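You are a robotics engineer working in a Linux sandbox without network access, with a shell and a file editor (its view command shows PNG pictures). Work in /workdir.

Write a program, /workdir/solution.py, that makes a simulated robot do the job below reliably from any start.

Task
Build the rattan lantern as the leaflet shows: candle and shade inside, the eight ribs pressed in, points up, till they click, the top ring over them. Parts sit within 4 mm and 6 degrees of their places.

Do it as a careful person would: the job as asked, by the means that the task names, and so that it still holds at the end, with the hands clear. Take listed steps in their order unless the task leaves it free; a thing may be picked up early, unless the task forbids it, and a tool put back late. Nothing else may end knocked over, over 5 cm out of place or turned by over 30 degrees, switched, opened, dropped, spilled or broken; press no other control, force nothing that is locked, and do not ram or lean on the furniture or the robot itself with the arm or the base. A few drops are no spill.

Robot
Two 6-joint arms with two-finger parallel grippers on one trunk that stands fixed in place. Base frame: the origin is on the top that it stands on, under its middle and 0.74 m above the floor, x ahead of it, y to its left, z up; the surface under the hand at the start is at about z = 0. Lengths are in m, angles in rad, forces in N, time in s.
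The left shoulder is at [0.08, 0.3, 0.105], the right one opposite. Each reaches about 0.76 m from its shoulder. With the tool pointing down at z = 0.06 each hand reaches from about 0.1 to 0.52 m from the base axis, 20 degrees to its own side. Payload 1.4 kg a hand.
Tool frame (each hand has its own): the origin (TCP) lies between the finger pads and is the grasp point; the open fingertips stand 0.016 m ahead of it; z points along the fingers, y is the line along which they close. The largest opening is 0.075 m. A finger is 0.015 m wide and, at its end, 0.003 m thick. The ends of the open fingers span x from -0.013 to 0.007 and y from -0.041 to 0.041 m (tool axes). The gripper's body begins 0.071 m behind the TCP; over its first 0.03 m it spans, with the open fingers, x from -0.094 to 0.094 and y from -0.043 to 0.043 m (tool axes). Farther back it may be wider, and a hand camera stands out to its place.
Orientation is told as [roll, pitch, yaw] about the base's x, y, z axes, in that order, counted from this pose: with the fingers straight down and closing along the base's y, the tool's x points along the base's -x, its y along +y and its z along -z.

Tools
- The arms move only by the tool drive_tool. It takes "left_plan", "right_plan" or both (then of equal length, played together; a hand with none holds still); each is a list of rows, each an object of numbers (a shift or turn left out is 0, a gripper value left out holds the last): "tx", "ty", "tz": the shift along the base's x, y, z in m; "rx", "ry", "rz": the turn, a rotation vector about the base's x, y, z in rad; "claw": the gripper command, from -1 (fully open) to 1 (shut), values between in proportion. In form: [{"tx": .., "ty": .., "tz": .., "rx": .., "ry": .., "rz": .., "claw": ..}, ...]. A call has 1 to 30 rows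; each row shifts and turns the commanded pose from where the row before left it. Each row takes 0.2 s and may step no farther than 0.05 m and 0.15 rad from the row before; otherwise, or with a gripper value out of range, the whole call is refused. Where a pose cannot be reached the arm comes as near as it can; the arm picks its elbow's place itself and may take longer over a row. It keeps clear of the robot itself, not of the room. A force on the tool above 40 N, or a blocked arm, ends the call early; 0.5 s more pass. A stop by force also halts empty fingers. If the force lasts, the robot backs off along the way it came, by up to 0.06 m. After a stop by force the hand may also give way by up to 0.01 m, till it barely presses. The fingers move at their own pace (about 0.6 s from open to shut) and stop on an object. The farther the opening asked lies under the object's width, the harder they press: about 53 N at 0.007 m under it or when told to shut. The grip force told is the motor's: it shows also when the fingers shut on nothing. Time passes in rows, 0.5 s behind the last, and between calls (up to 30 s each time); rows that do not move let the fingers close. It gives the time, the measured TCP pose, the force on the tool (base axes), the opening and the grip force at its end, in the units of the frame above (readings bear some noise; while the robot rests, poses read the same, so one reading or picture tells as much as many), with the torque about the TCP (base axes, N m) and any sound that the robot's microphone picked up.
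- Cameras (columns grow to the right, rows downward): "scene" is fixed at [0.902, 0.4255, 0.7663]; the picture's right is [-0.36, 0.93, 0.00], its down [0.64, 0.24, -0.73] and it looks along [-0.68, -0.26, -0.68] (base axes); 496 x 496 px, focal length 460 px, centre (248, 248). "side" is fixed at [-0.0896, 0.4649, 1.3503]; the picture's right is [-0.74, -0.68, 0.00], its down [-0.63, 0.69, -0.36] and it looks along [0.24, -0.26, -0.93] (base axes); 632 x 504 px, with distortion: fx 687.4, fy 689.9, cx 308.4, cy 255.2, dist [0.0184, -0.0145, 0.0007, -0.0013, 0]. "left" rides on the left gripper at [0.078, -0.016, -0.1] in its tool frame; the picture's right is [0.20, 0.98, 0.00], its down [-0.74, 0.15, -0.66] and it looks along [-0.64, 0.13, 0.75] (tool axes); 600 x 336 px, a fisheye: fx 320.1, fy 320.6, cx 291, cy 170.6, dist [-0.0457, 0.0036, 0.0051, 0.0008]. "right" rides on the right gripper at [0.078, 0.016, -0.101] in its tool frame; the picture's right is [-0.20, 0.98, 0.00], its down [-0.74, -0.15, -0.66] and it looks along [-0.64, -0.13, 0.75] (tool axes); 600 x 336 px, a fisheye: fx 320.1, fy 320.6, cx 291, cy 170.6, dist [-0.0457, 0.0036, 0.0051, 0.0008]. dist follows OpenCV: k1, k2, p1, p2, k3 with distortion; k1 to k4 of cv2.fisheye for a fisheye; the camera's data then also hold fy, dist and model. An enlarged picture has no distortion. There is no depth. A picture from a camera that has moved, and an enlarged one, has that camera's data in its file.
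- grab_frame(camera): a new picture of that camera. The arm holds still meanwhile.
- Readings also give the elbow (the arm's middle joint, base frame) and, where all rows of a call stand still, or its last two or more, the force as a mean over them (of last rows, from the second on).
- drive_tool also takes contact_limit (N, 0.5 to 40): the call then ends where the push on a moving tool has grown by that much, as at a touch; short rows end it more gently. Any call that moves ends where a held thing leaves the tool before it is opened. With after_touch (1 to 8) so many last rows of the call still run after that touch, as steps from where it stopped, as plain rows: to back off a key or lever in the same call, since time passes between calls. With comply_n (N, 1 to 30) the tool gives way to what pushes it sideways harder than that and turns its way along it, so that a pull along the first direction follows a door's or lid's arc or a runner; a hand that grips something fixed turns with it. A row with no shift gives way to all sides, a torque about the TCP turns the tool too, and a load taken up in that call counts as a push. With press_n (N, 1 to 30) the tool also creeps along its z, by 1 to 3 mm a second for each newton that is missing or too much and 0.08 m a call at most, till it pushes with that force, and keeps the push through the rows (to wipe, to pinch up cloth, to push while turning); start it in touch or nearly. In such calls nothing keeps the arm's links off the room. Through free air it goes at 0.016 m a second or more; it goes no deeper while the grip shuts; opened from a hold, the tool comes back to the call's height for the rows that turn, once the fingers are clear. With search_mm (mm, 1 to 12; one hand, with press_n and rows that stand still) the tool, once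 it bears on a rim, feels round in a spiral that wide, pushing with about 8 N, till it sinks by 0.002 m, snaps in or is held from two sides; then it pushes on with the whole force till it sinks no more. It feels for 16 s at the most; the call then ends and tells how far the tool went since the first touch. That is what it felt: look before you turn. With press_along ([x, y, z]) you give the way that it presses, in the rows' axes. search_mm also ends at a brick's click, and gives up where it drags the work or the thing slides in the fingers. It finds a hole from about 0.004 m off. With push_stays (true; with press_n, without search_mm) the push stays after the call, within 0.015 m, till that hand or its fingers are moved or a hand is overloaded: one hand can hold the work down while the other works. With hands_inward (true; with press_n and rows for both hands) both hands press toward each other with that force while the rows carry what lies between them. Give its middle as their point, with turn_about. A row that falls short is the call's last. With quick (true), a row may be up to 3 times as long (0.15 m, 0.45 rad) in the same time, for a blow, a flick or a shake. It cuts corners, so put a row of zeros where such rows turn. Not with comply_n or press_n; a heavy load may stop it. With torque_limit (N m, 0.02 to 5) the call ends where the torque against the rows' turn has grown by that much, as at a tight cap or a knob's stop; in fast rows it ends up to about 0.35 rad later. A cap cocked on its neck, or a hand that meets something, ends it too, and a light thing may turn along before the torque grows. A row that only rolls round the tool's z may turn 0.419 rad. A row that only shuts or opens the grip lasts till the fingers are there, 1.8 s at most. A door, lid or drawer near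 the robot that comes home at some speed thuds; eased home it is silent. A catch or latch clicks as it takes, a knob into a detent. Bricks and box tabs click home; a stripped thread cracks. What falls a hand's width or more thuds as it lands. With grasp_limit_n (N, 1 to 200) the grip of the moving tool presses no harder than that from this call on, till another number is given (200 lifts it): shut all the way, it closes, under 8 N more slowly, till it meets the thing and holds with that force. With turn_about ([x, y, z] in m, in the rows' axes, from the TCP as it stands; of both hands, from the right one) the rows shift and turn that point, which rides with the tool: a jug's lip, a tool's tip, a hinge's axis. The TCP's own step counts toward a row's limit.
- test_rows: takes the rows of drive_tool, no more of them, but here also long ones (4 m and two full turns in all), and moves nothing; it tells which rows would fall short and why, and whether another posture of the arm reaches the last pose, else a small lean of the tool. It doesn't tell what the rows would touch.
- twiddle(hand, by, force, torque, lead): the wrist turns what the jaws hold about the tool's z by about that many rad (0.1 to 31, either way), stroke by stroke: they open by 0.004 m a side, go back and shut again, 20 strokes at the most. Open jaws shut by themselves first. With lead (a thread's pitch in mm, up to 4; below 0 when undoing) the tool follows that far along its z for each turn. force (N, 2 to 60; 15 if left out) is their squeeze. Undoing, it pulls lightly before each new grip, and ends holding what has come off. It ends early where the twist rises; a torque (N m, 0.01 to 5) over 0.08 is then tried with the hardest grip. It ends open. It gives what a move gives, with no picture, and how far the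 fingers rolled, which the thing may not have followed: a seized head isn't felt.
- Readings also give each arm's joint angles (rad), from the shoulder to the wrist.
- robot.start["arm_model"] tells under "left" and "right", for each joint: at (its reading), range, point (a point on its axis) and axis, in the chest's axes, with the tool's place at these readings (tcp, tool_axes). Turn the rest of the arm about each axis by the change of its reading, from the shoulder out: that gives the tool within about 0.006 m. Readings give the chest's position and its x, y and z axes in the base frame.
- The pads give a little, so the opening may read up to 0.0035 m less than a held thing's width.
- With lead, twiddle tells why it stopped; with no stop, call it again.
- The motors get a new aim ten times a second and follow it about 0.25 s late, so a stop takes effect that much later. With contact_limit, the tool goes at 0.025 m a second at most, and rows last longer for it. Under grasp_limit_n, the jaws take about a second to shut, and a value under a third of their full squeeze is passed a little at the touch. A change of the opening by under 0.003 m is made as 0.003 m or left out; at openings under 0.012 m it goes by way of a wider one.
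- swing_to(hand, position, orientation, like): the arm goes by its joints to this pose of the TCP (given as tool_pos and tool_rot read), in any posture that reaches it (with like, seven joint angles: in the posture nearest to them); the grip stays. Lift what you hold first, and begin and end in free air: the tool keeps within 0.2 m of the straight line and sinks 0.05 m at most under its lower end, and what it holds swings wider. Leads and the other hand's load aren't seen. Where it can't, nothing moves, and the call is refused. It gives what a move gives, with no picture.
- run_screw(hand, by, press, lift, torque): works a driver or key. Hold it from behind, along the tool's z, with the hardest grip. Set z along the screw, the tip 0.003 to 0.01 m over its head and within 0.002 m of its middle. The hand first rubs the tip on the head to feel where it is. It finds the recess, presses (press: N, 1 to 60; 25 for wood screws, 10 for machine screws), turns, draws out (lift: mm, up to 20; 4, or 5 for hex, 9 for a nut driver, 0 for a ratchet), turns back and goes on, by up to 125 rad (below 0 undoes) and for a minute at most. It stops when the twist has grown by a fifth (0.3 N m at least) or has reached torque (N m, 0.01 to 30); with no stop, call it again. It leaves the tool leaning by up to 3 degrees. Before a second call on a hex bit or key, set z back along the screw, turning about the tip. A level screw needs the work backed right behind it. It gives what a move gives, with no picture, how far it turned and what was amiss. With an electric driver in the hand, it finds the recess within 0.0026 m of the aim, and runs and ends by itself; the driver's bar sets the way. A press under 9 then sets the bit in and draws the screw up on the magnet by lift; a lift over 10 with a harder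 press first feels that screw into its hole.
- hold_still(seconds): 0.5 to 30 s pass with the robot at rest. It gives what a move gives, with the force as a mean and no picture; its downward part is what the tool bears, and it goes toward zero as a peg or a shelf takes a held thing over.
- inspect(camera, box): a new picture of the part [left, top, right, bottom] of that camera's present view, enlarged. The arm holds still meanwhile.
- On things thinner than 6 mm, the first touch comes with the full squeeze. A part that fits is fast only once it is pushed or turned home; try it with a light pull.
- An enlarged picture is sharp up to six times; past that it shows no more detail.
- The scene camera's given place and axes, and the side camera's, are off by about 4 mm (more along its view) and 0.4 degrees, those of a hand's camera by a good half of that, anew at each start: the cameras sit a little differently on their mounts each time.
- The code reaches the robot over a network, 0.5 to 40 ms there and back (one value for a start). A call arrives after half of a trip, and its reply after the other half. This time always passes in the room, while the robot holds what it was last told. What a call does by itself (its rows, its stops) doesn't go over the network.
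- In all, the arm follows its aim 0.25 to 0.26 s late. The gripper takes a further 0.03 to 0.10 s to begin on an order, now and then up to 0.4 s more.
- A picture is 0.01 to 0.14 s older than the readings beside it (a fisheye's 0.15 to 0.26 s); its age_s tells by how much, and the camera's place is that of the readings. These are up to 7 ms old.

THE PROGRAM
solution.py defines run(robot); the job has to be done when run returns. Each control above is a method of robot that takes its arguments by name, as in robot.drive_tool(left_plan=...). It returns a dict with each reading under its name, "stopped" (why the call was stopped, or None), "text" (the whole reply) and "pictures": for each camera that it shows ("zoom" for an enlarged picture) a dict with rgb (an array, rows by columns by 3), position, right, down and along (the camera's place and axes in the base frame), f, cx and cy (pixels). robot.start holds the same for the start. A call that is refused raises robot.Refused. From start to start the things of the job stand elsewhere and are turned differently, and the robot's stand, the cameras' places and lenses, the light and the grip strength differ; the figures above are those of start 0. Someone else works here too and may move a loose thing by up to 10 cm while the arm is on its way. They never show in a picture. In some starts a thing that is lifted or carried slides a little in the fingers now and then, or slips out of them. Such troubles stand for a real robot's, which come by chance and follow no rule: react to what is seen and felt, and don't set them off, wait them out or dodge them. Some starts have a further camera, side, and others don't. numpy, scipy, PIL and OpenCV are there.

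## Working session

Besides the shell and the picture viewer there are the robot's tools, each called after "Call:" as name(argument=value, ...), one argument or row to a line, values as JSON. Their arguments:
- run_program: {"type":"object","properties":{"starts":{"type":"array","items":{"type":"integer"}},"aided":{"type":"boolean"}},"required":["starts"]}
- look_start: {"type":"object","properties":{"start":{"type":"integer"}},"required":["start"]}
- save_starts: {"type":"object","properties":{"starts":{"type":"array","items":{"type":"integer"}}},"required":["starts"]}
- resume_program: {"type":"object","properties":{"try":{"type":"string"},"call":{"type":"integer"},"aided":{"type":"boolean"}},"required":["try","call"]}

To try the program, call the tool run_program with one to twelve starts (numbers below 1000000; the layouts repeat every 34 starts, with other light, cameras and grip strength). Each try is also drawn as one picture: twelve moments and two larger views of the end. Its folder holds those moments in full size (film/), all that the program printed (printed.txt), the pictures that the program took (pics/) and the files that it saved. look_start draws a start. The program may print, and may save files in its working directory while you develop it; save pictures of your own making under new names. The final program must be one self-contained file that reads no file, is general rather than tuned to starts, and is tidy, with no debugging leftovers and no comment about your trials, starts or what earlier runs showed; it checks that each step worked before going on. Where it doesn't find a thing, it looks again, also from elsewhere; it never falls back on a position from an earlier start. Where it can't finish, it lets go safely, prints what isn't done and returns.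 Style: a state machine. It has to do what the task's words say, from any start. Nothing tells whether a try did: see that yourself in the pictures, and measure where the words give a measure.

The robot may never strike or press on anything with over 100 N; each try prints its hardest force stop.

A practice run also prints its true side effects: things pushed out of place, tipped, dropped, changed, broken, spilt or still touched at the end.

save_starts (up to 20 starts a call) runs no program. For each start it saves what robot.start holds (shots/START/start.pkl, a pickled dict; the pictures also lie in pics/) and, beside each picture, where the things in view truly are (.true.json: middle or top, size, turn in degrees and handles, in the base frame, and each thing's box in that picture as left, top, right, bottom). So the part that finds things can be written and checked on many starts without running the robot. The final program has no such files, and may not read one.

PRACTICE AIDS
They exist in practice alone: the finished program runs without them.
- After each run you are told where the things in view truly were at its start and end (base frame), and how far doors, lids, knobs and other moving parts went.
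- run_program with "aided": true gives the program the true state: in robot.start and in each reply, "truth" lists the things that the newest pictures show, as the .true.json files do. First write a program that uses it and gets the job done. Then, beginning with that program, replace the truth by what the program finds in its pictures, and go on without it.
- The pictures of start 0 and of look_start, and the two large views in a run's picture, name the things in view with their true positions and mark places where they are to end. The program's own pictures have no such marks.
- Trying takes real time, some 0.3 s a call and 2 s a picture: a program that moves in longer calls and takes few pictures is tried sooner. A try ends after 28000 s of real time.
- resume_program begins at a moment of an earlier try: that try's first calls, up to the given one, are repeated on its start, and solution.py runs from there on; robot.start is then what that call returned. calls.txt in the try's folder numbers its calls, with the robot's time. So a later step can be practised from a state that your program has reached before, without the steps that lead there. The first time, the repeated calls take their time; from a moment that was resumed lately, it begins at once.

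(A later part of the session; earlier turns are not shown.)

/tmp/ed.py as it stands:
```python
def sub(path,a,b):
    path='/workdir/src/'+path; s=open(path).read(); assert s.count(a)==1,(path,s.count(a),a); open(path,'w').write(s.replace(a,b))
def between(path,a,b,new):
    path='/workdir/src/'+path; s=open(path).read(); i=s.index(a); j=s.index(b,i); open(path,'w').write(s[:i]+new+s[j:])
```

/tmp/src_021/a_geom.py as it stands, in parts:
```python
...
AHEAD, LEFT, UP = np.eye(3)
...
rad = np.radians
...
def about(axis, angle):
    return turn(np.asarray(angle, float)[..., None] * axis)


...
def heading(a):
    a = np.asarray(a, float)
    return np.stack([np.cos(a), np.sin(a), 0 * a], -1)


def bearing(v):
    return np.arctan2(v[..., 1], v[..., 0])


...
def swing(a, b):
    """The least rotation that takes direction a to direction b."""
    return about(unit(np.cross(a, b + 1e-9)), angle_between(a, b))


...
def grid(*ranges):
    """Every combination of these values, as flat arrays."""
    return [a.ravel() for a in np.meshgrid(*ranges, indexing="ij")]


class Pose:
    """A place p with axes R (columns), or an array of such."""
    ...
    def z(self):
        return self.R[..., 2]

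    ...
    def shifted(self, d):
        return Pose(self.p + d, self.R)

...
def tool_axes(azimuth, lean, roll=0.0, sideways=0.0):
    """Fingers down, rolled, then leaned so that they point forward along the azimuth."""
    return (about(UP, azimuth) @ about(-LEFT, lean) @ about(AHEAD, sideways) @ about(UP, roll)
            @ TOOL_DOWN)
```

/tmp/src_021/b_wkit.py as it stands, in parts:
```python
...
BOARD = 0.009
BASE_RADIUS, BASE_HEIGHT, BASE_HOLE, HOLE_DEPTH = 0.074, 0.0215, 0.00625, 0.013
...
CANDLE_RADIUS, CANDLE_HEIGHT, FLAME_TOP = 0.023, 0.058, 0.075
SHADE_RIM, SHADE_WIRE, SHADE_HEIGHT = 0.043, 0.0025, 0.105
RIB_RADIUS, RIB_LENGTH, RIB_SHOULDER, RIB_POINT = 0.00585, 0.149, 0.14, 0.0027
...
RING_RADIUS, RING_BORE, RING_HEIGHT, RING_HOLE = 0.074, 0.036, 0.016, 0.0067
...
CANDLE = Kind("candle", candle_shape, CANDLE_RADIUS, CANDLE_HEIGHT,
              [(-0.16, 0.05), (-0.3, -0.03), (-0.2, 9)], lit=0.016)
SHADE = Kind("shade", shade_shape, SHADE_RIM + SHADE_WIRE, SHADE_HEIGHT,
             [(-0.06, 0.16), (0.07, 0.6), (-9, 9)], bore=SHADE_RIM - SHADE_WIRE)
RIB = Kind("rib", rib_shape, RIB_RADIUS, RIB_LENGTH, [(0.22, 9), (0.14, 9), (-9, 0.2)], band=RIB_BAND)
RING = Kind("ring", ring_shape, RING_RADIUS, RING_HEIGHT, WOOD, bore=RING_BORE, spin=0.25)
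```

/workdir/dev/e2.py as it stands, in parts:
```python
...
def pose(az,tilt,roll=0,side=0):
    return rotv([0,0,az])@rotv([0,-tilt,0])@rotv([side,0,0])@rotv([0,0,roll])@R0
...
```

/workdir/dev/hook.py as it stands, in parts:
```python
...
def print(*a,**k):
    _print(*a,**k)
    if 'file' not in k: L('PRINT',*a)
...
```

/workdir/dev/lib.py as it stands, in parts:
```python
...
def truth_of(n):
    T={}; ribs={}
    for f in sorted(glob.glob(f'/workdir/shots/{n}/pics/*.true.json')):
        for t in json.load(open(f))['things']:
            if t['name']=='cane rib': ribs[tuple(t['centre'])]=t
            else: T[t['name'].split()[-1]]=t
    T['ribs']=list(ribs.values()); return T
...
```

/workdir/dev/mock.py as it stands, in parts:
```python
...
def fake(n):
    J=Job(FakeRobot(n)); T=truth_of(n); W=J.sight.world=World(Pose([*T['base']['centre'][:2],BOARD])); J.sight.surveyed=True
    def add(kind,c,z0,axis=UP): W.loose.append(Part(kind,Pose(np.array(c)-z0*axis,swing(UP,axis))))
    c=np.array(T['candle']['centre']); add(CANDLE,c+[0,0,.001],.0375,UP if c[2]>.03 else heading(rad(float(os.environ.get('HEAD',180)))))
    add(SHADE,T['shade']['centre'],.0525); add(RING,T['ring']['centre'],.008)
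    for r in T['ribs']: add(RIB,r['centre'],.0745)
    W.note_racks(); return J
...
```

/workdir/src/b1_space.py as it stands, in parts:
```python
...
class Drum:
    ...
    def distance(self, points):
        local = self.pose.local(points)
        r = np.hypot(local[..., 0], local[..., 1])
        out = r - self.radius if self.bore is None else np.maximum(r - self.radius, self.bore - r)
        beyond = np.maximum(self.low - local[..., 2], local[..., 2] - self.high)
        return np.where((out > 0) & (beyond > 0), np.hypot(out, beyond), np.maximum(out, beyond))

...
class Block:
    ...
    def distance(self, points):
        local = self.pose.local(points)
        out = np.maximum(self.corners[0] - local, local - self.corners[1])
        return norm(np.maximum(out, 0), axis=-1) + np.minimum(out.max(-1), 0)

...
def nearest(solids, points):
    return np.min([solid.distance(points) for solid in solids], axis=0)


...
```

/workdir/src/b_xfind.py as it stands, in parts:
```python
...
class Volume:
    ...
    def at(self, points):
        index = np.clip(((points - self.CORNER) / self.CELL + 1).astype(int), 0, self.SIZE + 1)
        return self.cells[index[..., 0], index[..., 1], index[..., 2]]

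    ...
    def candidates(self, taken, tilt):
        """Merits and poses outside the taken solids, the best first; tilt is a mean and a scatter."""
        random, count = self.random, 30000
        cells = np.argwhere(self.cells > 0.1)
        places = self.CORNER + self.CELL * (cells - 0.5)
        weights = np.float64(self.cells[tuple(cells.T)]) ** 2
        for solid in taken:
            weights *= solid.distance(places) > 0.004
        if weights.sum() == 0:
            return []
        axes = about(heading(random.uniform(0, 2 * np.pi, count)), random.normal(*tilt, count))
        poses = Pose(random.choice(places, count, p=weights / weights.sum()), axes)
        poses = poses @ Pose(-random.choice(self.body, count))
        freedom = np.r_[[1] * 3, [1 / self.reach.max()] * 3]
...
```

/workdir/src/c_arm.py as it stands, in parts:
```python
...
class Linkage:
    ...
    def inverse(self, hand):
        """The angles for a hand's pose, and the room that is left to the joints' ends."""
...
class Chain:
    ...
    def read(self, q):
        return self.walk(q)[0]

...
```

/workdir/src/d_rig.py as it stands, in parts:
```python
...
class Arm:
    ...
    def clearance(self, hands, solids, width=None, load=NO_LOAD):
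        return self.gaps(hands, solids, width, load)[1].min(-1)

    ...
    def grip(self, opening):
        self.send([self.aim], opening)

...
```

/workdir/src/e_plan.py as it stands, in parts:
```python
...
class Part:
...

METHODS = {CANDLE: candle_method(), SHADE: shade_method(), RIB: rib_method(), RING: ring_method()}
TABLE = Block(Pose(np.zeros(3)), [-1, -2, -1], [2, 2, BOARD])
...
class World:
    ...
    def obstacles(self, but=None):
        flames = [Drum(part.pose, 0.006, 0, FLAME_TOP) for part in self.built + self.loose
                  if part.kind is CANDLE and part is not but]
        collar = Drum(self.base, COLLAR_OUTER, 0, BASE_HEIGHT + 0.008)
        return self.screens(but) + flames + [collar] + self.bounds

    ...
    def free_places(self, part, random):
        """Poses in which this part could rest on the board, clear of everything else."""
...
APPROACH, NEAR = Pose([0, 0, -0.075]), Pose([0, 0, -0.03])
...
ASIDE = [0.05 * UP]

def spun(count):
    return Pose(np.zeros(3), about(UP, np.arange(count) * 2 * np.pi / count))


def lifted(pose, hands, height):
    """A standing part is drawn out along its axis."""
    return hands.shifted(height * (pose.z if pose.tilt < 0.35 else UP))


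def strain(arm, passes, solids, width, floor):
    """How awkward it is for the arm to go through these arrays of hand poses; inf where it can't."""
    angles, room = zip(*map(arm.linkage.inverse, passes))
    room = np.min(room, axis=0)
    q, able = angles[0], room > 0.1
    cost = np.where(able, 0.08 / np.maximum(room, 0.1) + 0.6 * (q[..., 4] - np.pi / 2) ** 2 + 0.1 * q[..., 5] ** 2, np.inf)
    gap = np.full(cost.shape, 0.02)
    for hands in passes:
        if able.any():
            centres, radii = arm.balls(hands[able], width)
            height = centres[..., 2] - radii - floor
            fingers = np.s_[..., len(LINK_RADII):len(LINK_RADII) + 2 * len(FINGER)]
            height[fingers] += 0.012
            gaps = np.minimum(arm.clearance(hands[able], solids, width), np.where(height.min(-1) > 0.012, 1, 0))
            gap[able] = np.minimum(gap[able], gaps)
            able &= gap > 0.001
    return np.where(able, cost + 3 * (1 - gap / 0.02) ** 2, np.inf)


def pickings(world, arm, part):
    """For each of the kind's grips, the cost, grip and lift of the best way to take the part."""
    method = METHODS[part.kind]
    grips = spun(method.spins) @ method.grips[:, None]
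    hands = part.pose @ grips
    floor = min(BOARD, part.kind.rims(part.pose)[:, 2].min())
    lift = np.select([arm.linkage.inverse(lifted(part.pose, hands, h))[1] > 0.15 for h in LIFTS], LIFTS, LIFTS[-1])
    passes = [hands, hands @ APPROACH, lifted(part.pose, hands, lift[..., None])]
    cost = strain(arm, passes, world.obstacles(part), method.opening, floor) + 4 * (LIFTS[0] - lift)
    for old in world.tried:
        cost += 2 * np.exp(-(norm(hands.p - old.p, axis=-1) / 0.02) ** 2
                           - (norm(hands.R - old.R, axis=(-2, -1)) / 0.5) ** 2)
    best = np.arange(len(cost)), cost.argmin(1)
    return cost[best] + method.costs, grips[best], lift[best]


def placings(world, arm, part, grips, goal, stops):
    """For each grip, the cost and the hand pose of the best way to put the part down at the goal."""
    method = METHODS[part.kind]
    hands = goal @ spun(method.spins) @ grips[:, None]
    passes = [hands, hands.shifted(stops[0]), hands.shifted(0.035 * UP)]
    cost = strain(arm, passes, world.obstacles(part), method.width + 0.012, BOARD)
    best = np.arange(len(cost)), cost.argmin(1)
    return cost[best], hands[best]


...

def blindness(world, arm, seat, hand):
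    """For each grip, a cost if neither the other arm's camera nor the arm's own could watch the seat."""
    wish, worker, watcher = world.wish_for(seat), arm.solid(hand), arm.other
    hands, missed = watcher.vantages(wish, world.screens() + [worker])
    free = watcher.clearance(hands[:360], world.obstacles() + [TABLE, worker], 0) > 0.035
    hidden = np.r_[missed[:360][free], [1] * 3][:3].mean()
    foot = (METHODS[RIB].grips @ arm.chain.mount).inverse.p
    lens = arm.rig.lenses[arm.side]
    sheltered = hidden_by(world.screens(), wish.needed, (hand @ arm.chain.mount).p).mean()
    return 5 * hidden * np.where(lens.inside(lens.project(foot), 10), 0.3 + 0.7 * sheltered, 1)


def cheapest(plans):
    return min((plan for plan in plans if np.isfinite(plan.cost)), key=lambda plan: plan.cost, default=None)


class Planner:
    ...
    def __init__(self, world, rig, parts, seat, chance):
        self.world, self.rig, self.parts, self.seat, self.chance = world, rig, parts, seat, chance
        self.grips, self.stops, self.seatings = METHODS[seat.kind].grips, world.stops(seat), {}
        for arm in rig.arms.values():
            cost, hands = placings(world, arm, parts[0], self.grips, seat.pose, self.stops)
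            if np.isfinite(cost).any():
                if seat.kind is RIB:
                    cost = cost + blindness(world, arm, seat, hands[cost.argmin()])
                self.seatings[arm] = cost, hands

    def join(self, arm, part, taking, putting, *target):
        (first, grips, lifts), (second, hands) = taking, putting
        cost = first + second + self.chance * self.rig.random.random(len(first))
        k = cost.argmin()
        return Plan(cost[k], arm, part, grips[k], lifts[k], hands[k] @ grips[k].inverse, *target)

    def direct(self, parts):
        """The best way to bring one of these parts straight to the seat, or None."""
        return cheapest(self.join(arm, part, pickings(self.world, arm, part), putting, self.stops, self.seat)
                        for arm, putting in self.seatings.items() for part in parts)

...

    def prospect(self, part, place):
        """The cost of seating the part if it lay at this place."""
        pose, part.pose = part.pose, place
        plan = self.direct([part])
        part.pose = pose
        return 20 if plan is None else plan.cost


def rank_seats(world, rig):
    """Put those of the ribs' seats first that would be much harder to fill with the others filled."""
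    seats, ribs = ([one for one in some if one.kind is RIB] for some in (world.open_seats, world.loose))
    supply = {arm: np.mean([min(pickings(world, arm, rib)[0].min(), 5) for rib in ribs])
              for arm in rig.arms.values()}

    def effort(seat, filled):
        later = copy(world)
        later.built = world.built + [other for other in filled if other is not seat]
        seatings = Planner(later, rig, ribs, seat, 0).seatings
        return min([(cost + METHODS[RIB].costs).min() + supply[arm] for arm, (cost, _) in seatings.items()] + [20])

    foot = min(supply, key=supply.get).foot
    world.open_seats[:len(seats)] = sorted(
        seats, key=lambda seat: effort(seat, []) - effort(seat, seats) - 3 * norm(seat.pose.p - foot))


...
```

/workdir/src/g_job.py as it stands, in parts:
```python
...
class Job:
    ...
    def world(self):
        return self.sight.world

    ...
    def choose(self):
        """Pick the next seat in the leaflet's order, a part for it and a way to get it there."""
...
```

```bash
cd /workdir && cat > dev/t17.py <<'E'
__name__='x'
exec(open('/workdir/dev/mock.py').read())
J=fake(8); W=J.world; a=J.rig.arms['left']; part=[p for p in W.loose if p.kind is CANDLE][0]
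m=METHODS[CANDLE]
pl=W.free_places(part,J.rig.random); print(len(pl))
for p in pl: print(p.p,p.z,placings(W,a,part,m.grips,p,ASIDE)[0])
print(truth_of(8)['board'])
E
python3 dev/t17.py | cut -c1-300
```

```text
11
[0.26 0.38 0.01] [0. 0. 1.] [ inf  inf  inf 0.89 0.56 0.43 0.34 0.33 0.21 0.39  inf  inf  inf]
[0.41 0.47 0.01] [0. 0. 1.] [ inf  inf  inf  inf 1.25 1.84 1.65 0.9   inf 2.54  inf  inf  inf]
[0.25 0.31 0.01] [0. 0. 1.] [ inf  inf  inf 0.71 0.59 0.44 0.25 0.2  0.26 0.62  inf  inf  inf]
[0.45 0.06 0.03] [-0.98 -0.22  0.  ] [ inf 0.3  0.27  inf  inf  inf  inf  inf  inf  inf  inf  inf  inf]
[0.41 0.44 0.01] [0. 0. 1.] [ inf  inf  inf  inf 1.32 0.95 0.73 0.16 0.69 0.69  inf  inf  inf]
[0.4  0.05 0.01] [0. 0. 1.] [ inf  inf  inf  inf  inf 1.03 1.65 0.18 0.1  0.16  inf  inf  inf]
[0.24 0.04 0.01] [0. 0. 1.] [ inf  inf  inf 2.46 0.56 0.47 0.34 0.31 0.1  0.16  inf  inf  inf]
[0.42 0.44 0.01] [0. 0. 1.] [ inf  inf  inf  inf 1.21 1.82 1.08 0.24 0.23 0.33  inf  inf  inf]
[0.27 0.25 0.03] [-0.83  0.56  0.  ] [0.25 1.88  inf  inf  inf  inf  inf  inf  inf  inf  inf  inf  inf]
[0.41 0.07 0.01] [0. 0. 1.] [ inf  inf  inf  inf 1.92  inf 1.04 0.22 0.09 0.25  inf  inf  inf]
[0.24 0.42 0.01] [0. 0. 1.] [ inf  inf  inf 0.94 0.59 0.55 1.64 2.68 0.18 0.42  inf  inf  inf]
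{'name': 'lantern work board', 'centre': [0.34, 0.15, 0.018], 'size': [0.82, 0.3, 0.035], 'yaw': -90.0, 'tilt': 0, 'foot_top_z': [0.0, 0.035], 'box': [182, 244, 494, 459]}
```

```bash
cd /workdir && python3 - <<'E'
exec(open('/tmp/ed.py').read())
between('e_plan.py',"    def free_places(","@dataclass\nclass Plan",'''    def free_places(self, part, random):
        """Poses in which this part could rest on the board, clear of everything else."""
        kind, count = part.kind, 2500
        places = self.base.p + random.uniform([-0.08, -0.3, 0], [0.1, 0.34, 0], (count, 3))
        lying = random.random(count) < (1 if kind is RIB else 0.9 * (part.pose.tilt > 1))
        axes = about(heading(random.uniform(-np.pi, np.pi, count)), lying * np.pi / 2)
        middles = places + np.outer(np.where(lying, kind.radius, kind.height / 2), UP)
        poses = Pose(middles, axes) @ Pose(-kind.height / 2 * UP)
        balls = kind.balls(Pose(np.zeros(3)))
        gaps = nearest(self.obstacles(part), poses.at(balls[:, :3])) - balls[:, 3]
        return [poses[k] for k in np.flatnonzero(gaps.min(-1) > 0.025)[:60]]


''')
E
cat > dev/mc.py <<'E'
__name__='x'
exec(open('/workdir/dev/mock.py').read())
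kind=globals()[sys.argv[1].upper()]; lying=int(sys.argv[2]); rnd=np.random.default_rng(int(os.environ.get('SEED',1))); res=[]
for it in range(int(sys.argv[3])):
    n=int(rnd.choice([0,2,5,12,19,26,28])); J=fake(n); W=J.world
    stage={CANDLE:0,SHADE:1,RIB:int(rnd.integers(2,10)),RING:10}[kind]
    if kind is RIB:
        rs=W.open_seats[2:10]; o=rnd.permutation(8) if os.environ.get('PERM') else np.argsort([-s.pose.p[0]-s.pose.p[1]*(1 if n!=12 else 1) for s in rs]); W.open_seats[2:10]=[rs[k] for k in o]
    for s in list(W.open_seats[:stage]):
        W.open_seats.remove(s); W.built.append(s); W.loose.remove([p for p in W.loose if p.kind is s.kind][0])
    for p in [p for p in W.loose if p.kind is kind]: W.loose.remove(p)
    while True:
        c=W.base.p+rnd.uniform([-.17,-.4,0],[.14,.42,0]); c[2]=(BOARD if c[0]>W.base.p[0]-.13 else 0)+(kind.radius if lying else kind.height/2)
        R=about(heading(rnd.uniform(-np.pi,np.pi)),lying*np.pi/2); pose=Pose(c,R)@Pose(-kind.height/2*UP); b=kind.balls(pose)
        if (nearest(W.obstacles()+[a.column for a in J.rig.arms.values()],b[:,:3])-b[:,3]).min()>0.003: break
    part=Part(kind,pose); W.loose.append(part); steps=[]; t=time.time()
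    J.setbacks=1
    for k in range(4):
        try: J.choose()
        except Trouble: steps.append('FAIL'); break
        P=J.plan; steps.append(f'{P.arm.side[0]}{P.cost:.1f}/{180-np.degrees(P.grip.tilt):.0f}')
        if P.seat: break
        part.pose=P.goal
    else: steps.append('FAIL')
    res.append(len(steps) if steps[-1]!='FAIL' else 0)
    if res[-1]!=1: print(n,stage,(c-W.base.p)[:2],round(np.degrees(bearing(pose.z))),steps,f'{time.time()-t:.0f}s',flush=True)
print(kind.name,lying,np.bincount(res))
E
N=2 python3 dev/mock.py 8 2>&1 | cut -c1-200; (python3 dev/mc.py candle 1 40 > /tmp/a1 2>&1 &  python3 dev/mc.py rib 1 40 >/tmp/a2 2>&1; wait); cat /tmp/a1 /tmp/a2
```

```text
== 8
candlel c5.2 from [-0.15  0.29] hole  118 lean 90 lift 0.08 q5,6 [  0. -50.] [-1. 82.] gap 14 31 vias 3 t 0.7 0.1 ASIDE [0.25 0.29 0.03] [-0.13 -0.99  0.  ]
candler c2.3 from [-0.07  0.14] hole    0 lean 45 lift 0.12 q5,6 [ -2. -13.] [-43. 109.] gap 23 15 vias 0 t 0.1 0.0 
shade l c0.5 from [-0.01  0.34] hole   75 lean 40 lift 0.12 q5,6 [0. 1.] [6. 7.] gap 90 25 vias 1 t 0.1 0.3 
12 0 [ 0.12 -0.28] -158 ['FAIL'] 0s
12 0 [0.13 0.39] -75 ['FAIL'] 0s
5 0 [0.09 0.09] 32 ['FAIL'] 0s
19 0 [-0.11 -0.33] 40 ['FAIL'] 0s
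5 0 [-0.09  0.23] 29 ['FAIL'] 0s
5 0 [-0.09 -0.05] -42 ['FAIL'] 0s
26 0 [-0.15 -0.19] -19 ['FAIL'] 0s
19 0 [-0.13  0.2 ] -129 ['l4.7/90', 'l1.7/60'] 2s
28 0 [ 0.09 -0.08] -45 ['FAIL'] 0s
26 0 [-0.16  0.  ] -167 ['FAIL'] 0s
12 0 [-0.09 -0.34] -76 ['FAIL'] 0s
12 0 [-0.12  0.02] -12 ['r4.3/90', 'l2.4/45'] 2s
28 0 [-0.13 -0.36] 159 ['FAIL'] 0s
19 0 [-0.13 -0.1 ] -54 ['l3.7/90', 'l2.2/60'] 2s
0 0 [-0.14 -0.22] -103 ['FAIL'] 0s
28 0 [-0.07 -0.38] 112 ['FAIL'] 0s
2 0 [-0.14  0.36] 132 ['l4.1/75', 'l2.4/60'] 1s
2 0 [-0.16  0.26] 60 ['l5.7/90', 'l2.1/60'] 1s
0 0 [0.01 0.39] 31 ['FAIL'] 0s
19 0 [-0.15 -0.36] 140 ['FAIL'] 0s
12 0 [-0.05  0.11] 103 ['l3.7/60', 'l2.5/45'] 3s
19 0 [0.12 0.39] -170 ['FAIL'] 0s
0 0 [ 0.13 -0.26] 104 ['FAIL'] 0s
12 0 [-0.13  0.06] 137 ['r4.2/75', 'r2.0/45'] 3s
candle 1 [17 16  7]
12 6 [-0.16  0.22] -151 ['FAIL'] 1s
12 8 [-0.02  0.4 ] -9 ['FAIL'] 1s
5 6 [-0.08 -0.27] -84 ['FAIL'] 1s
5 2 [-0.16  0.03] 112 ['FAIL'] 1s
12 7 [0.08 0.16] 159 ['FAIL'] 1s
12 8 [ 0.1  -0.01] 93 ['FAIL'] 1s
19 7 [ 0.11 -0.05] 99 ['FAIL'] 1s
12 7 [-0.15  0.28] -135 ['FAIL'] 1s
0 5 [-0.04  0.15] -59 ['FAIL'] 1s
12 8 [ 0.06 -0.1 ] -138 ['FAIL'] 1s
2 2 [-0.11 -0.17] -157 ['FAIL'] 1s
12 2 [-0.12  0.39] -164 ['FAIL'] 0s
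19 8 [-0.13  0.2 ] -129 ['FAIL'] 1s
19 6 [-0.16  0.  ] -167 ['FAIL'] 1s
12 7 [-0.08  0.42] 36 ['FAIL'] 1s
26 3 [-0.1   0.06] 15 ['FAIL'] 1s
12 6 [-0.16 -0.25] -65 ['FAIL'] 1s
19 3 [-0.12 -0.24] -108 ['FAIL'] 1s
28 9 [-0.14  0.09] -175 ['FAIL'] 1s
26 4 [-0.14  0.21] -52 ['FAIL'] 1s
0 5 [-0.15 -0.32] 1 ['FAIL'] 1s
26 4 [-0.13 -0.08] 45 ['FAIL'] 1s
12 5 [-0.14  0.36] 132 ['FAIL'] 1s
0 7 [0.01 0.39] 31 ['FAIL'] 1s
2 2 [-0.15 -0.23] 84 ['FAIL'] 0s
0 2 [-0.15 -0.33] -63 ['FAIL'] 1s
5 5 [-0.16  0.28] 28 ['FAIL'] 1s
5 8 [-0.03  0.12] -27 ['FAIL'] 1s
rib 1 [28 12]
```

```bash
cd /workdir && python3 - <<'E'
s=open('dev/mc.py').read()
s=s.replace("""f'{time.time()-t:.0f}s',flush=True)""","""f'{time.time()-t:.0f}s',why(J,part) if not res[-1] else '',flush=True)""")
s=s.replace("for it in range(","""def why(J,part):
    W=J.world; m=METHODS[part.kind]; out=[]
    for a in J.rig.arms.values():
        c=pickings(W,a,part)[0]
        if np.isfinite(c).any(): out.append(f'{a.side[0]} picks {np.flatnonzero(np.isfinite(c))} places {len(W.free_places(part,J.rig.random))}'); continue
        hands=part.pose@(spun(m.spins)@m.grips[:,None]); ps=[hands,hands@APPROACH,hands.shifted(.05*UP)]
        room=np.min([a.linkage.inverse(h)[1] for h in ps],0); ok=(room>.1)&(hands.z[...,2]<-.6)
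        if not ok.any(): out.append(f'{a.side[0]} reach'); continue
        obs=W.obstacles(part); g=np.min([a.clearance(h[ok],obs,m.opening) for h in ps],0); k=g.argmax()
        cs,r=a.balls(hands[ok][k],m.opening); hts=cs[:,2]-r
        out.append(f'{a.side[0]} n{ok.sum()} gap {g[k]*1e3:.0f} low {hts[9:49].min()*1e3:.0f} {hts[49:].min()*1e3:.0f}')
    return out
for it in range(""",1)
open('dev/mc.py','w').write(s)
E
(python3 dev/mc.py candle 1 40 > /tmp/a1 2>&1 &  python3 dev/mc.py rib 1 40 >/tmp/a2 2>&1; wait); grep FAIL /tmp/a1 /tmp/a2 -h
```

```text
12 0 [ 0.12 -0.28] -158 ['FAIL'] 0s ['l reach', 'r n17 gap -5 low 1 78']
12 0 [0.13 0.39] -75 ['FAIL'] 0s ['l n11 gap -5 low -8 52', 'r n2 gap -2 low -1 17']
5 0 [0.09 0.09] 32 ['FAIL'] 0s ['l n6 gap -7 low 5 85', 'r reach']
19 0 [-0.11 -0.33] 40 ['FAIL'] 0s ['l n18 gap -1 low -0 76', 'r n8 gap 6 low -6 59']
5 0 [-0.09  0.23] 29 ['FAIL'] 0s ['l n6 gap -6 low -2 71', 'r reach']
5 0 [-0.09 -0.05] -42 ['FAIL'] 0s ['l n6 gap -9 low 14 96', 'r n27 gap 13 low -7 57']
26 0 [-0.15 -0.19] -19 ['FAIL'] 0s ['l n9 gap -6 low -16 49', 'r n25 gap -1 low -13 57']
28 0 [ 0.09 -0.08] -45 ['FAIL'] 0s ['l reach', 'r n16 gap 25 low 6 87']
26 0 [-0.16  0.  ] -167 ['FAIL'] 0s ['l n20 gap -15 low -1 80', 'r n27 gap -14 low -10 65']
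12 0 [-0.09 -0.34] -76 ['FAIL'] 0s ['l reach', 'r n7 gap 14 low -8 52']
28 0 [-0.13 -0.36] 159 ['FAIL'] 0s ['l n6 gap -8 low -10 43', 'r n10 gap -8 low 12 94']
0 0 [-0.14 -0.22] -103 ['FAIL'] 0s ['l n3 gap -4 low -2 80', 'r picks [0 1] places 60']
28 0 [-0.07 -0.38] 112 ['FAIL'] 0s ['l reach', 'r n25 gap -2 low 3 32']
0 0 [0.01 0.39] 31 ['FAIL'] 0s ['l n4 gap -4 low -1 74', 'r reach']
19 0 [-0.15 -0.36] 140 ['FAIL'] 0s ['l n8 gap 5 low -16 44', 'r n12 gap 1 low -1 81']
19 0 [0.12 0.39] -170 ['FAIL'] 0s ['l n17 gap 10 low 9 59', 'r reach']
0 0 [ 0.13 -0.26] 104 ['FAIL'] 0s ['l n8 gap -4 low 16 29', 'r n14 gap -6 low 7 88']
12 6 [-0.16  0.22] -151 ['FAIL'] 1s ['l n31 gap -48 low -12 15', 'r n46 gap -51 low -9 11']
12 8 [-0.02  0.4 ] -9 ['FAIL'] 1s ['l reach', 'r n1 gap -5 low -3 27']
5 6 [-0.08 -0.27] -84 ['FAIL'] 1s ['l reach', 'r n42 gap 7 low 3 33']
5 2 [-0.16  0.03] 112 ['FAIL'] 1s ['l n14 gap -39 low -15 -4', 'r reach']
12 7 [0.08 0.16] 159 ['FAIL'] 1s ['l reach', 'r n39 gap -4 low -4 4']
12 8 [ 0.1  -0.01] 93 ['FAIL'] 1s ['l reach', 'r n13 gap -8 low 4 34']
19 7 [ 0.11 -0.05] 99 ['FAIL'] 1s ['l n17 gap -11 low 1 12', 'r n1 gap -32 low -3 27']
12 7 [-0.15  0.28] -135 ['FAIL'] 1s ['l n28 gap -27 low -1 64', 'r reach']
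0 5 [-0.04  0.15] -59 ['FAIL'] 1s ['l n15 gap -21 low 1 52', 'r n6 gap -33 low -8 6']
12 8 [ 0.06 -0.1 ] -138 ['FAIL'] 1s ['l reach', 'r n8 gap -17 low -8 3']
2 2 [-0.11 -0.17] -157 ['FAIL'] 1s ['l n30 gap -24 low 9 75', 'r n32 gap -6 low 4 16']
12 2 [-0.12  0.39] -164 ['FAIL'] 1s ['l n21 gap -34 low -2 33', 'r n34 gap -14 low -0 43']
19 8 [-0.13  0.2 ] -129 ['FAIL'] 1s ['l n44 gap -12 low -3 60', 'r reach']
19 6 [-0.16  0.  ] -167 ['FAIL'] 1s ['l n41 gap 3 low -10 33', 'r n42 gap -61 low -37 -27']
12 7 [-0.08  0.42] 36 ['FAIL'] 1s ['l n9 gap -33 low -2 31', 'r reach']
26 3 [-0.1   0.06] 15 ['FAIL'] 1s ['l n14 gap -4 low -2 32', 'r n1 gap -35 low -2 32']
12 6 [-0.16 -0.25] -65 ['FAIL'] 1s ['l reach', 'r n7 gap 43 low -9 36']
19 3 [-0.12 -0.24] -108 ['FAIL'] 1s ['l reach', 'r n27 gap 9 low 4 34']
28 9 [-0.14  0.09] -175 ['FAIL'] 1s ['l n42 gap 3 low -34 -23', 'r n35 gap -45 low -9 36']
26 4 [-0.14  0.21] -52 ['FAIL'] 1s ['l n34 gap 21 low -5 54', 'r reach']
0 5 [-0.15 -0.32] 1 ['FAIL'] 1s ['l n11 gap -10 low -6 51', 'r n15 gap 0 low 0 67']
26 4 [-0.13 -0.08] 45 ['FAIL'] 1s ['l n44 gap -11 low -2 14', 'r reach']
12 5 [-0.14  0.36] 132 ['FAIL'] 1s ['l n8 gap -63 low -23 -15', 'r n1 gap -81 low -12 14']
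0 7 [0.01 0.39] 31 ['FAIL'] 1s ['l reach', 'r reach']
2 2 [-0.15 -0.23] 84 ['FAIL'] 0s ['l reach', 'r n4 gap 40 low -1 65']
0 2 [-0.15 -0.33] -63 ['FAIL'] 1s ['l reach', 'r n44 gap 23 low -17 -6']
5 5 [-0.16  0.28] 28 ['FAIL'] 1s ['l n7 gap 62 low -3 59', 'r reach']
5 8 [-0.03  0.12] -27 ['FAIL'] 1s ['l n3 gap -16 low 8 72', 'r n6 gap -21 low -6 17']
```

```bash
cd /workdir && python3 - <<'E'
exec(open('/tmp/ed.py').read())
between('e_plan.py',"@dataclass\nclass Method:","METHODS = {",'''@dataclass
class Method:
    """How a kind is handled.

    grips are hand poses in the part's frame; each may be spun round the part's axis. Their costs
    count for seating the part, and are infinite for those that only serve to move it elsewhere.
    The part rests at the height seat over the base's underside and meets its guide at mouth over
    that. It comes there by the stops (outward, upward), lined up at the last to within slack, and
    is lowered by the stages, which are heights over its seat. It may end so proud of it.
    """
    grips: Pose
    costs: np.ndarray
    spins: int
    width: float
    opening: float
    seat: float
    mouth: float
    stops: tuple
    slack: float
    stages: tuple = (0.009, -0.003)
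    proud: float = 0.0025


def candle_method():
    lean, height = grid(rad(np.arange(-90, 91, 15)), [0.036, 0.018])
    return Method(Pose(np.outer(height, UP), tool_axes(0, lean)),
                  np.where(height > 0.03, 0.5 * (lean - 0.3) ** 2, np.inf),
                  spins=24, width=2 * CANDLE_RADIUS, opening=0.066, seat=BASE_HEIGHT, mouth=0.0075,
                  stops=((0, 0.03), (0, 0.012)), slack=0.001)


def shade_method():
    lean, side, over = grid(rad(np.array([-75, -55, 10, 20, 30, 40, 50, 60, 75])), [-1, 1], [0, np.pi])
    grips = Pose(np.outer(side, SHADE_RIM * LEFT) + (SHADE_HEIGHT / 2 - 0.008) * UP, tool_axes(0, lean))
    return Method(Pose(SHADE_HEIGHT / 2 * UP, about(AHEAD, over)) @ grips,
                  np.where((over == 0) & (lean > 0), 2 * (lean - 0.4) ** 2, np.inf),
                  spins=24, width=2 * SHADE_WIRE + 0.001, opening=0.03, seat=BASE_HEIGHT, mouth=0.0075,
                  stops=((0, FLAME_TOP + 0.018), (0, 0.025), (0, 0.013)), slack=0.0015)


def rib_method():
    """A rib that lies can only be taken with the fingers' very ends."""
    neck = RIB_LENGTH - 0.013
    lean, back, height = np.array(
        [(a, 0.003, neck) for a in range(10, 70, 7)] + [(a, 0.011, neck) for a in (55, 65, 80)]
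        + [(a, 0.011, h) for a in (-115, -90, -65, 65, 90, 115) for h in (0.02, 0.07, 0.12)]).T
    return Method(Pose(np.outer(height, UP) - np.outer(back * np.sign(lean), AHEAD), tool_axes(0, rad(lean))),
                  np.where(height == neck, (rad(lean) - 0.7) ** 2 + 100 * back, np.inf),
                  spins=36, width=0.012, opening=0.032, seat=BASE_HEIGHT - HOLE_DEPTH, mouth=HOLE_DEPTH,
                  stops=((0.022, HOLE_DEPTH + 0.025), (0, HOLE_DEPTH + 0.004)), slack=0.001,
                  stages=(HOLE_DEPTH + 0.0015, 0.005), proud=0.001)


def ring_method():
    lean, side, spin = grid(rad(np.arange(10, 51, 10)), [-1, 1], rad(np.array([0, 15, 30])))
    tips = 0.016 * np.cos(lean) + 0.007 * np.sin(lean)
    places = np.outer(side, (RING_RADIUS + RING_BORE) / 2 * LEFT) + np.outer(tips + 0.002, UP)
    stand_out = RIB_LENGTH - HOLE_DEPTH - SHADE_HEIGHT
    return Method(Pose(np.zeros(3), about(UP, spin)) @ Pose(places, tool_axes(0, lean)),
                  2 * (lean - 0.35) ** 2,
                  spins=8, width=RING_RADIUS - RING_BORE, opening=0.058, seat=BASE_HEIGHT + SHADE_HEIGHT,
                  mouth=stand_out, stops=((0, stand_out + 0.02), (0, stand_out + 0.005)), slack=0.0012,
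                  stages=(0.031, 0.025, 0.019, 0.013, 0.007, 0.0005))


''')
between('e_plan.py',"def spun(count):","def lifted(",'''def spun(part, pose, grips):
    """Each grip spun round the part's axis; for a pose that lies, counted from straight above."""
    count = METHODS[part.kind].spins
    angles = bearing(pose.R[2]) * (pose.tilt > 1) + np.arange(count) * 2 * np.pi / count
    return Pose(np.zeros(3), about(UP, angles)) @ grips[:, None]


''')
sub('e_plan.py',"            height[fingers] += 0.012\n","            height[fingers] += 0.0135\n")
sub('e_plan.py','''def pickings(world, arm, part):
    """For each of the kind's grips, the cost, grip and lift of the best way to take the part."""
    method = METHODS[part.kind]
    grips = spun(method.spins) @ method.grips[:, None]
''','''def pickings(world, arm, part, grips):
    """For each grip, the cost, the spun grip and the lift of the best way to take the part."""
    method, grips = METHODS[part.kind], spun(part, part.pose, grips)
''')
sub('e_plan.py',"return cost[best] + method.costs, grips[best]","return cost[best], grips[best]")
sub('e_plan.py',"hands = goal @ spun(method.spins) @ grips[:, None]","hands = goal @ spun(part, goal, grips)")
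sub('e_plan.py',"def blindness(world, arm, seat, hand):","def blindness(world, arm, seat, hand, grips):")
sub('e_plan.py',"foot = (METHODS[RIB].grips @ arm.chain.mount)","foot = (grips @ arm.chain.mount)")
between('e_plan.py',"        self.grips, self.stops, self.seatings =","    def join(",'''        method = METHODS[seat.kind]
        fit = np.isfinite(method.costs)
        self.grips, self.stops, self.seatings = method.grips[fit], world.stops(seat), {}
        for arm in rig.arms.values():
            cost, hands = placings(world, arm, parts[0], self.grips, seat.pose, self.stops)
            if np.isfinite(cost).any():
                if seat.kind is RIB:
                    cost = cost + blindness(world, arm, seat, hands[cost.argmin()], self.grips)
                self.seatings[arm] = cost + method.costs[fit], hands

''')
between('e_plan.py',"        return cheapest(self.join(arm, part, pickings(","    def prospect(",'''        return cheapest(self.join(arm, part, pickings(self.world, arm, part, self.grips), putting,
                                  self.stops, self.seat)
                        for arm, putting in self.seatings.items() for part in parts)

    def indirect(self):
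        """The best way to lay a part down elsewhere so that it can be seated from there, or None."""
        plans = []
        for part in self.parts[:2]:
            takings = {}
            for arm in self.rig.arms.values():
                cost, grips, lifts = pickings(self.world, arm, part, METHODS[part.kind].grips)
                best = np.argsort(cost)[:min(np.isfinite(cost).sum(), 8)]
                if len(best):
                    takings[arm] = cost[best], grips[best], lifts[best]
            for place in self.world.free_places(part, self.rig.random):
                first = cheapest(
                    self.join(arm, part, taking, placings(self.world, arm, part, taking[1], place, ASIDE), ASIDE)
                    for arm, taking in takings.items())
                if first is not None:
                    first.cost += self.prospect(part, place)
                    plans.append(first)
        return cheapest(plans)

''')
sub('e_plan.py',"min(pickings(world, arm, rib)[0].min(), 5)","min(pickings(world, arm, rib, grips)[0].min(), 5)")
sub('e_plan.py',"    supply = {arm","    grips = METHODS[RIB].grips[np.isfinite(METHODS[RIB].costs)]\n    supply = {arm")
sub('e_plan.py',"(cost + METHODS[RIB].costs).min() + supply[arm]","cost.min() + supply[arm]")
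E
sed -i 's/c=pickings(W,a,part)\[0\]/c=pickings(W,a,part,m.grips)[0]/; s/hands=part.pose@(spun(m.spins)@m.grips\[:,None\])/hands=part.pose@spun(part,part.pose,m.grips)/' dev/mc.py
(python3 dev/mc.py candle 1 40 > /tmp/a1 2>&1 &  python3 dev/mc.py rib 1 40 >/tmp/a2 2>&1; wait); cat /tmp/a1 /tmp/a2
```

```text
12 0 [ 0.12 -0.28] -158 ['FAIL'] 0s ['l reach', 'r n34 gap -2 low 7 86']
12 0 [0.13 0.39] -75 ['FAIL'] 0s ['l n24 gap -0 low 0 51', 'r n3 gap 9 low -5 36']
5 0 [0.09 0.09] 32 ['FAIL'] 0s ['l n13 gap 1 low 7 87', 'r reach']
19 0 [-0.11 -0.33] 40 ['FAIL'] 0s ['l n39 gap 5 low -0 71', 'r n14 gap 6 low -5 53']
5 0 [-0.09  0.23] 29 ['FAIL'] 0s ['l n12 gap 9 low 0 72', 'r reach']
5 0 [-0.09 -0.05] -42 ['FAIL'] 0s ['l n11 gap 5 low 0 72', 'r n58 gap 14 low -5 53']
26 0 [-0.15 -0.19] -19 ['FAIL'] 0s ['l n19 gap -0 low -14 44', 'r n51 gap 3 low -14 27']
19 0 [-0.13  0.2 ] -129 ['l2.7/90', 'l1.8/60'] 1s 
28 0 [ 0.09 -0.08] -45 ['FAIL'] 0s ['l reach', 'r n33 gap 24 low 7 87']
26 0 [-0.16  0.  ] -167 ['FAIL'] 0s ['l n44 gap -10 low -2 78', 'r n56 gap -8 low -14 44']
12 0 [-0.09 -0.34] -76 ['FAIL'] 0s ['l reach', 'r n15 gap 14 low -5 36']
12 0 [-0.12  0.02] -12 ['r2.8/90', 'r1.8/60'] 2s 
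28 0 [-0.13 -0.36] 159 ['FAIL'] 0s ['l n13 gap -12 low -5 52', 'r n25 gap -0 low 7 86']
19 0 [-0.13 -0.1 ] -54 ['l3.4/90', 'l1.9/60'] 1s 
0 0 [-0.14 -0.22] -103 ['l2.9/90', 'l1.9/60'] 1s 
28 0 [-0.07 -0.38] 112 ['FAIL'] 0s ['l reach', 'r n56 gap 0 low 0 72']
2 0 [-0.16  0.26] 60 ['l4.6/75', 'l1.4/60'] 1s 
0 0 [0.01 0.39] 31 ['FAIL'] 0s ['l n8 gap 10 low 0 72', 'r reach']
19 0 [-0.15 -0.36] 140 ['FAIL'] 0s ['l n15 gap 4 low -9 56', 'r n29 gap -2 low 6 86']
19 0 [-0.17 -0.1 ] -40 ['l3.2/90', 'l2.0/60'] 1s 
12 0 [-0.05  0.11] 103 ['l1.7/60', 'r1.9/60'] 2s 
5 0 [0.08 0.4 ] -98 ['FAIL'] 0s ['l n34 gap 1 low 15 64', 'r reach']
26 0 [-0.08  0.27] -172 ['l2.7/90', 'l2.2/45'] 1s 
0 0 [ 0.13 -0.26] 104 ['FAIL'] 0s ['l n16 gap -0 low 17 29', 'r n30 gap -3 low 7 86']
12 0 [-0.13  0.06] 137 ['l2.9/75', 'r1.9/60'] 2s 
candle 1 [16 15  9]
12 6 [-0.16  0.22] -151 ['l4.4/90', 'l3.1/55'] 3s 
12 8 [-0.02  0.4 ] -9 ['l5.2/90', 'r4.2/80'] 2s 
5 2 [-0.16  0.03] 112 ['l4.5/90', 'l3.9/80'] 2s 
12 7 [0.08 0.16] 159 ['l3.6/65', 'r3.0/55'] 3s 
12 8 [ 0.1  -0.01] 93 ['r6.7/90', 'r4.2/65'] 2s 
19 7 [ 0.11 -0.05] 99 ['r23.6/115', 'l4.5/115', 'l3.0/55'] 4s 
12 7 [-0.15  0.28] -135 ['r3.8/65', 'r3.0/55'] 3s 
0 5 [-0.04  0.15] -59 ['l3.8/90', 'l2.8/55'] 3s 
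12 8 [ 0.06 -0.1 ] -138 ['r5.6/65', 'l3.9/55'] 3s 
2 2 [-0.11 -0.17] -157 ['l4.6/90', 'l3.6/80'] 3s 
12 2 [-0.12  0.39] -164 ['l3.9/65', 'r3.2/55'] 2s 
19 8 [-0.13  0.2 ] -129 ['l4.1/65', 'l3.9/65'] 3s 
19 6 [-0.16  0.  ] -167 ['l4.3/90', 'l3.2/65'] 3s 
12 7 [-0.08  0.42] 36 ['l4.8/115', 'l3.7/80'] 3s 
26 3 [-0.1   0.06] 15 ['l6.1/115', 'l3.5/55'] 2s 
19 3 [-0.12 -0.24] -108 ['l4.4/115', 'l3.2/55'] 2s 
28 9 [-0.14  0.09] -175 ['l4.3/65', 'r3.3/80'] 4s 
26 4 [-0.14  0.21] -52 ['l7.9/90', 'l3.9/55'] 2s 
0 5 [-0.15 -0.32] 1 ['r6.3/90', 'l4.4/80'] 1s 
26 4 [-0.13 -0.08] 45 ['l6.5/90', 'l5.1/80'] 2s 
12 5 [-0.14  0.36] 132 ['l3.4/90', 'l2.8/55'] 2s 
0 7 [0.01 0.39] 31 ['l4.7/115', 'l4.1/80'] 2s 
2 2 [-0.15 -0.23] 84 ['l4.2/65', 'l4.7/80'] 2s 
5 8 [-0.03  0.12] -27 ['l5.8/90', 'l4.2/65'] 2s 
rib 1 [ 0 16 23  1]
```

```bash
cd /workdir && cat > dev/t17.py <<'E'
__name__='x'
exec(open('/workdir/dev/mock.py').read())
for n,xy,hd in (5,(-.09,.23),29),(0,(.01,.39),31),(28,(.09,-.08),-45),(12,(-.09,-.34),-76),(19,(-.11,-.33),40):
    J=fake(n); W=J.world; part=[p for p in W.loose if p.kind is CANDLE][0]; m=METHODS[CANDLE]
    part.pose=Pose(W.base.p+[*xy,.023],swing(UP,heading(rad(hd))))@Pose(-.029*UP); print('==',n,part.middle)
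    hands=part.pose@spun(part,part.pose,m.grips)
    for a in J.rig.arms.values():
      for i in range(0,len(m.grips.p),2):
        for j in range(m.spins):
            h=hands[i,j]
            if h.z[2]<-0.93:
                ps=(h,h@APPROACH,h.shifted(.05*UP)); rooms=[a.linkage.inverse(x)[1] for x in ps]
                if min(rooms)>0.1:
                    obs=W.obstacles(part)+[a.column,a.plinth]; best=(9,)
                    for x in ps:
                        c,r=a.balls(x,m.opening)
                        for k,s in enumerate(obs):
                            d=(s.distance(c)-r); d[:9]+=k>=len(obs)-2
                            best=min(best,(round(d.min(),3),k,type(s).__name__,s.pose.p.round(2).tolist(),d.argmin()))
                    c,r=a.balls(h,m.opening)
                    print(a.side,i,j,h.z,np.round(rooms,2),best,round((c[:,2]-r).min(),3))
E
python3 dev/t17.py | cut -c1-200 | sed 's/np.float64//g; s/np.int64//g'
```

```text
== 5 [0.23 0.38 0.03]
left 24 11 [ 0.13 -0.23 -0.97] [0.59 0.27 0.38] ((-0.014), 1, 'Drum', [0.31, 0.48, 0.01], (50)) 0.007
left 24 12 [ 0. -0. -1.] [0.6  0.28 0.38] ((-0.012), 1, 'Drum', [0.31, 0.48, 0.01], (51)) 0.016
left 24 13 [-0.13  0.23 -0.97] [0.56 0.24 0.35] ((-0.01), 1, 'Drum', [0.31, 0.48, 0.01], (28)) 0.007
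== 0 [0.33 0.54 0.03]
left 24 12 [ 0. -0. -1.] [0.42 0.13 0.23] ((-0.028), 22, 'Block', [0.32, 0.15, 0.01], (28)) 0.016
left 24 13 [-0.13  0.22 -0.97] [0.47 0.18 0.29] ((-0.013), 22, 'Block', [0.32, 0.15, 0.01], (28)) 0.007
== 28 [ 0.41 -0.03  0.03]
right 0 1 [ 0.18  0.18 -0.97] [0.44 0.44 0.44] ((0.024), 0, 'Drum', [0.32, 0.05, 0.01], (21)) 0.007
right 2 1 [-0.01  0.36 -0.93] [0.33 0.27 0.33] ((0.015), 7, 'Drum', [0.37, -0.14, 0.01], (27)) 0.007
right 22 13 [-0.01  0.36 -0.93] [0.64 0.39 0.46] ((-0.019), 21, 'Block', [0.48, 0.05, 0.01], (8)) 0.007
right 24 13 [ 0.18  0.18 -0.97] [0.74 0.51 0.56] ((0.005), 21, 'Block', [0.48, 0.05, 0.01], (28)) 0.007
== 12 [ 0.23 -0.49  0.03]
right 22 13 [ 0.18  0.31 -0.93] [0.43 0.12 0.24] ((-0.002), 14, 'Block', [0.28, -0.5, 0.0], (11)) 0.007
right 24 11 [-0.25 -0.06 -0.97] [0.44 0.14 0.25] ((-0.011), 6, 'Drum', [0.28, -0.5, 0.01], (57)) 0.007
right 24 12 [ 0. -0. -1.] [0.58 0.28 0.38] ((-0.006), 6, 'Drum', [0.28, -0.5, 0.01], (26)) 0.016
right 24 13 [ 0.25  0.06 -0.97] [0.69 0.38 0.48] ((-0.001), 14, 'Block', [0.28, -0.5, 0.0], (9)) 0.007
== 19 [ 0.21 -0.23  0.03]
left 22 11 [-0.04 -0.36 -0.93] [0.21 0.24 0.21] ((-0.021), 4, 'Drum', [0.28, -0.14, 0.01], (64)) 0.007
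left 24 11 [ 0.17 -0.2  -0.97] [0.14 0.12 0.14] ((-0.007), 5, 'Drum', [0.28, -0.2, 0.01], (45)) 0.007
right 22 11 [-0.04 -0.36 -0.93] [0.43 0.12 0.23] ((-0.029), 3, 'Drum', [0.28, -0.09, 0.01], (8)) 0.007
right 22 12 [-0.2  -0.17 -0.97] [0.42 0.12 0.21] ((-0.016), 8, 'Drum', [0.37, -0.14, 0.01], (8)) 0.016
right 24 11 [ 0.17 -0.2  -0.97] [0.61 0.28 0.39] ((-0.007), 5, 'Drum', [0.28, -0.2, 0.01], (45)) 0.007
right 24 12 [ 0. -0. -1.] [0.59 0.27 0.37] ((-0.006), 5, 'Drum', [0.28, -0.2, 0.01], (49)) 0.016
right 24 13 [-0.17  0.2  -0.97] [0.52 0.2  0.31] ((-0.012), 5, 'Drum', [0.28, -0.2, 0.01], (61)) 0.007
```

```bash
cd /workdir && python3 - <<'E'
exec(open('/tmp/ed.py').read())
between('e_plan.py',"def candle_method():","def shade_method():",'''def grips_round(lean, short, height):
    """Grips across a round body, leaning from its axis, with the TCP so far short of the axis."""
    return Pose(np.outer(height, UP) - np.outer(short * np.sign(lean), AHEAD), tool_axes(0, rad(lean)))


def candle_method():
    lean, short, height = np.array(
        [(a, 0, 0.036) for a in range(-60, 76, 15)]
        + [(side * a, 0.008, h) for side in (-1, 1) for a in (65, 90, 115) for h in (0.014, 0.029, 0.044)]).T
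    return Method(grips_round(lean, short, height), np.where(short, np.inf, 0.5 * (rad(lean) - 0.3) ** 2),
                  spins=36, width=2 * CANDLE_RADIUS, opening=0.066, seat=BASE_HEIGHT, mouth=0.0075,
                  stops=((0, 0.03), (0, 0.012)), slack=0.001)


''')
between('e_plan.py',"    lean, back, height = np.array(\n        [(a, 0.003, neck)","                  spins=36, width=0.012",'''    lean, short, height = np.array(
        [(a, 0.003, neck) for a in range(10, 70, 7)] + [(a, 0.011, neck) for a in (55, 65, 80)]
        + [(side * a, 0.011, h) for side in (-1, 1) for a in (65, 90, 115) for h in (0.02, 0.07, 0.12)]).T
    return Method(grips_round(lean, short, height),
                  np.where(height == neck, (rad(lean) - 0.7) ** 2 + 100 * short, np.inf),
''')
E
(python3 dev/mc.py candle 1 40 > /tmp/a1 2>&1 &  (python3 dev/mc.py shade 1 25; python3 dev/mc.py shade 0 25; python3 dev/mc.py ring 0 30;python3 dev/mc.py candle 0 30) >/tmp/a2 2>&1; wait); cat /tmp/a1 /tmp/a2 | grep "FAIL\|^[a-z]"
```

```text
12 0 [ 0.12 -0.28] -158 ['FAIL'] 0s ['l reach', 'r n50 gap 0 low 12 73']
12 0 [0.13 0.39] -75 ['FAIL'] 0s ['l n75 gap 5 low 3 65', 'r n2 gap 3 low -4 40']
19 0 [-0.11 -0.33] 40 ['FAIL'] 0s ['l n54 gap -0 low 2 55', 'r n49 gap 4 low 3 65']
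26 0 [-0.15 -0.19] -19 ['FAIL'] 0s ['l n71 gap 11 low -10 42', 'r n108 gap 7 low -6 56']
26 0 [-0.16  0.  ] -167 ['FAIL'] 0s ['l n80 gap -7 low 9 90', 'r n92 gap -2 low -10 42']
28 0 [-0.13 -0.36] 159 ['FAIL'] 0s ['l n16 gap -9 low 2 61', 'r n35 gap -2 low 18 99']
candle 1 [ 6 20 13  1]
shade 1 [ 0 13 12]
shade 0 [ 0 25]
ring 0 [ 0 30]
12 0 [-0.16 -0.15] 0 ['FAIL'] 0s ['l n6 gap -21 low 21 32', 'r n20 gap -0 low 20 102']
candle 0 [ 1 29]
```

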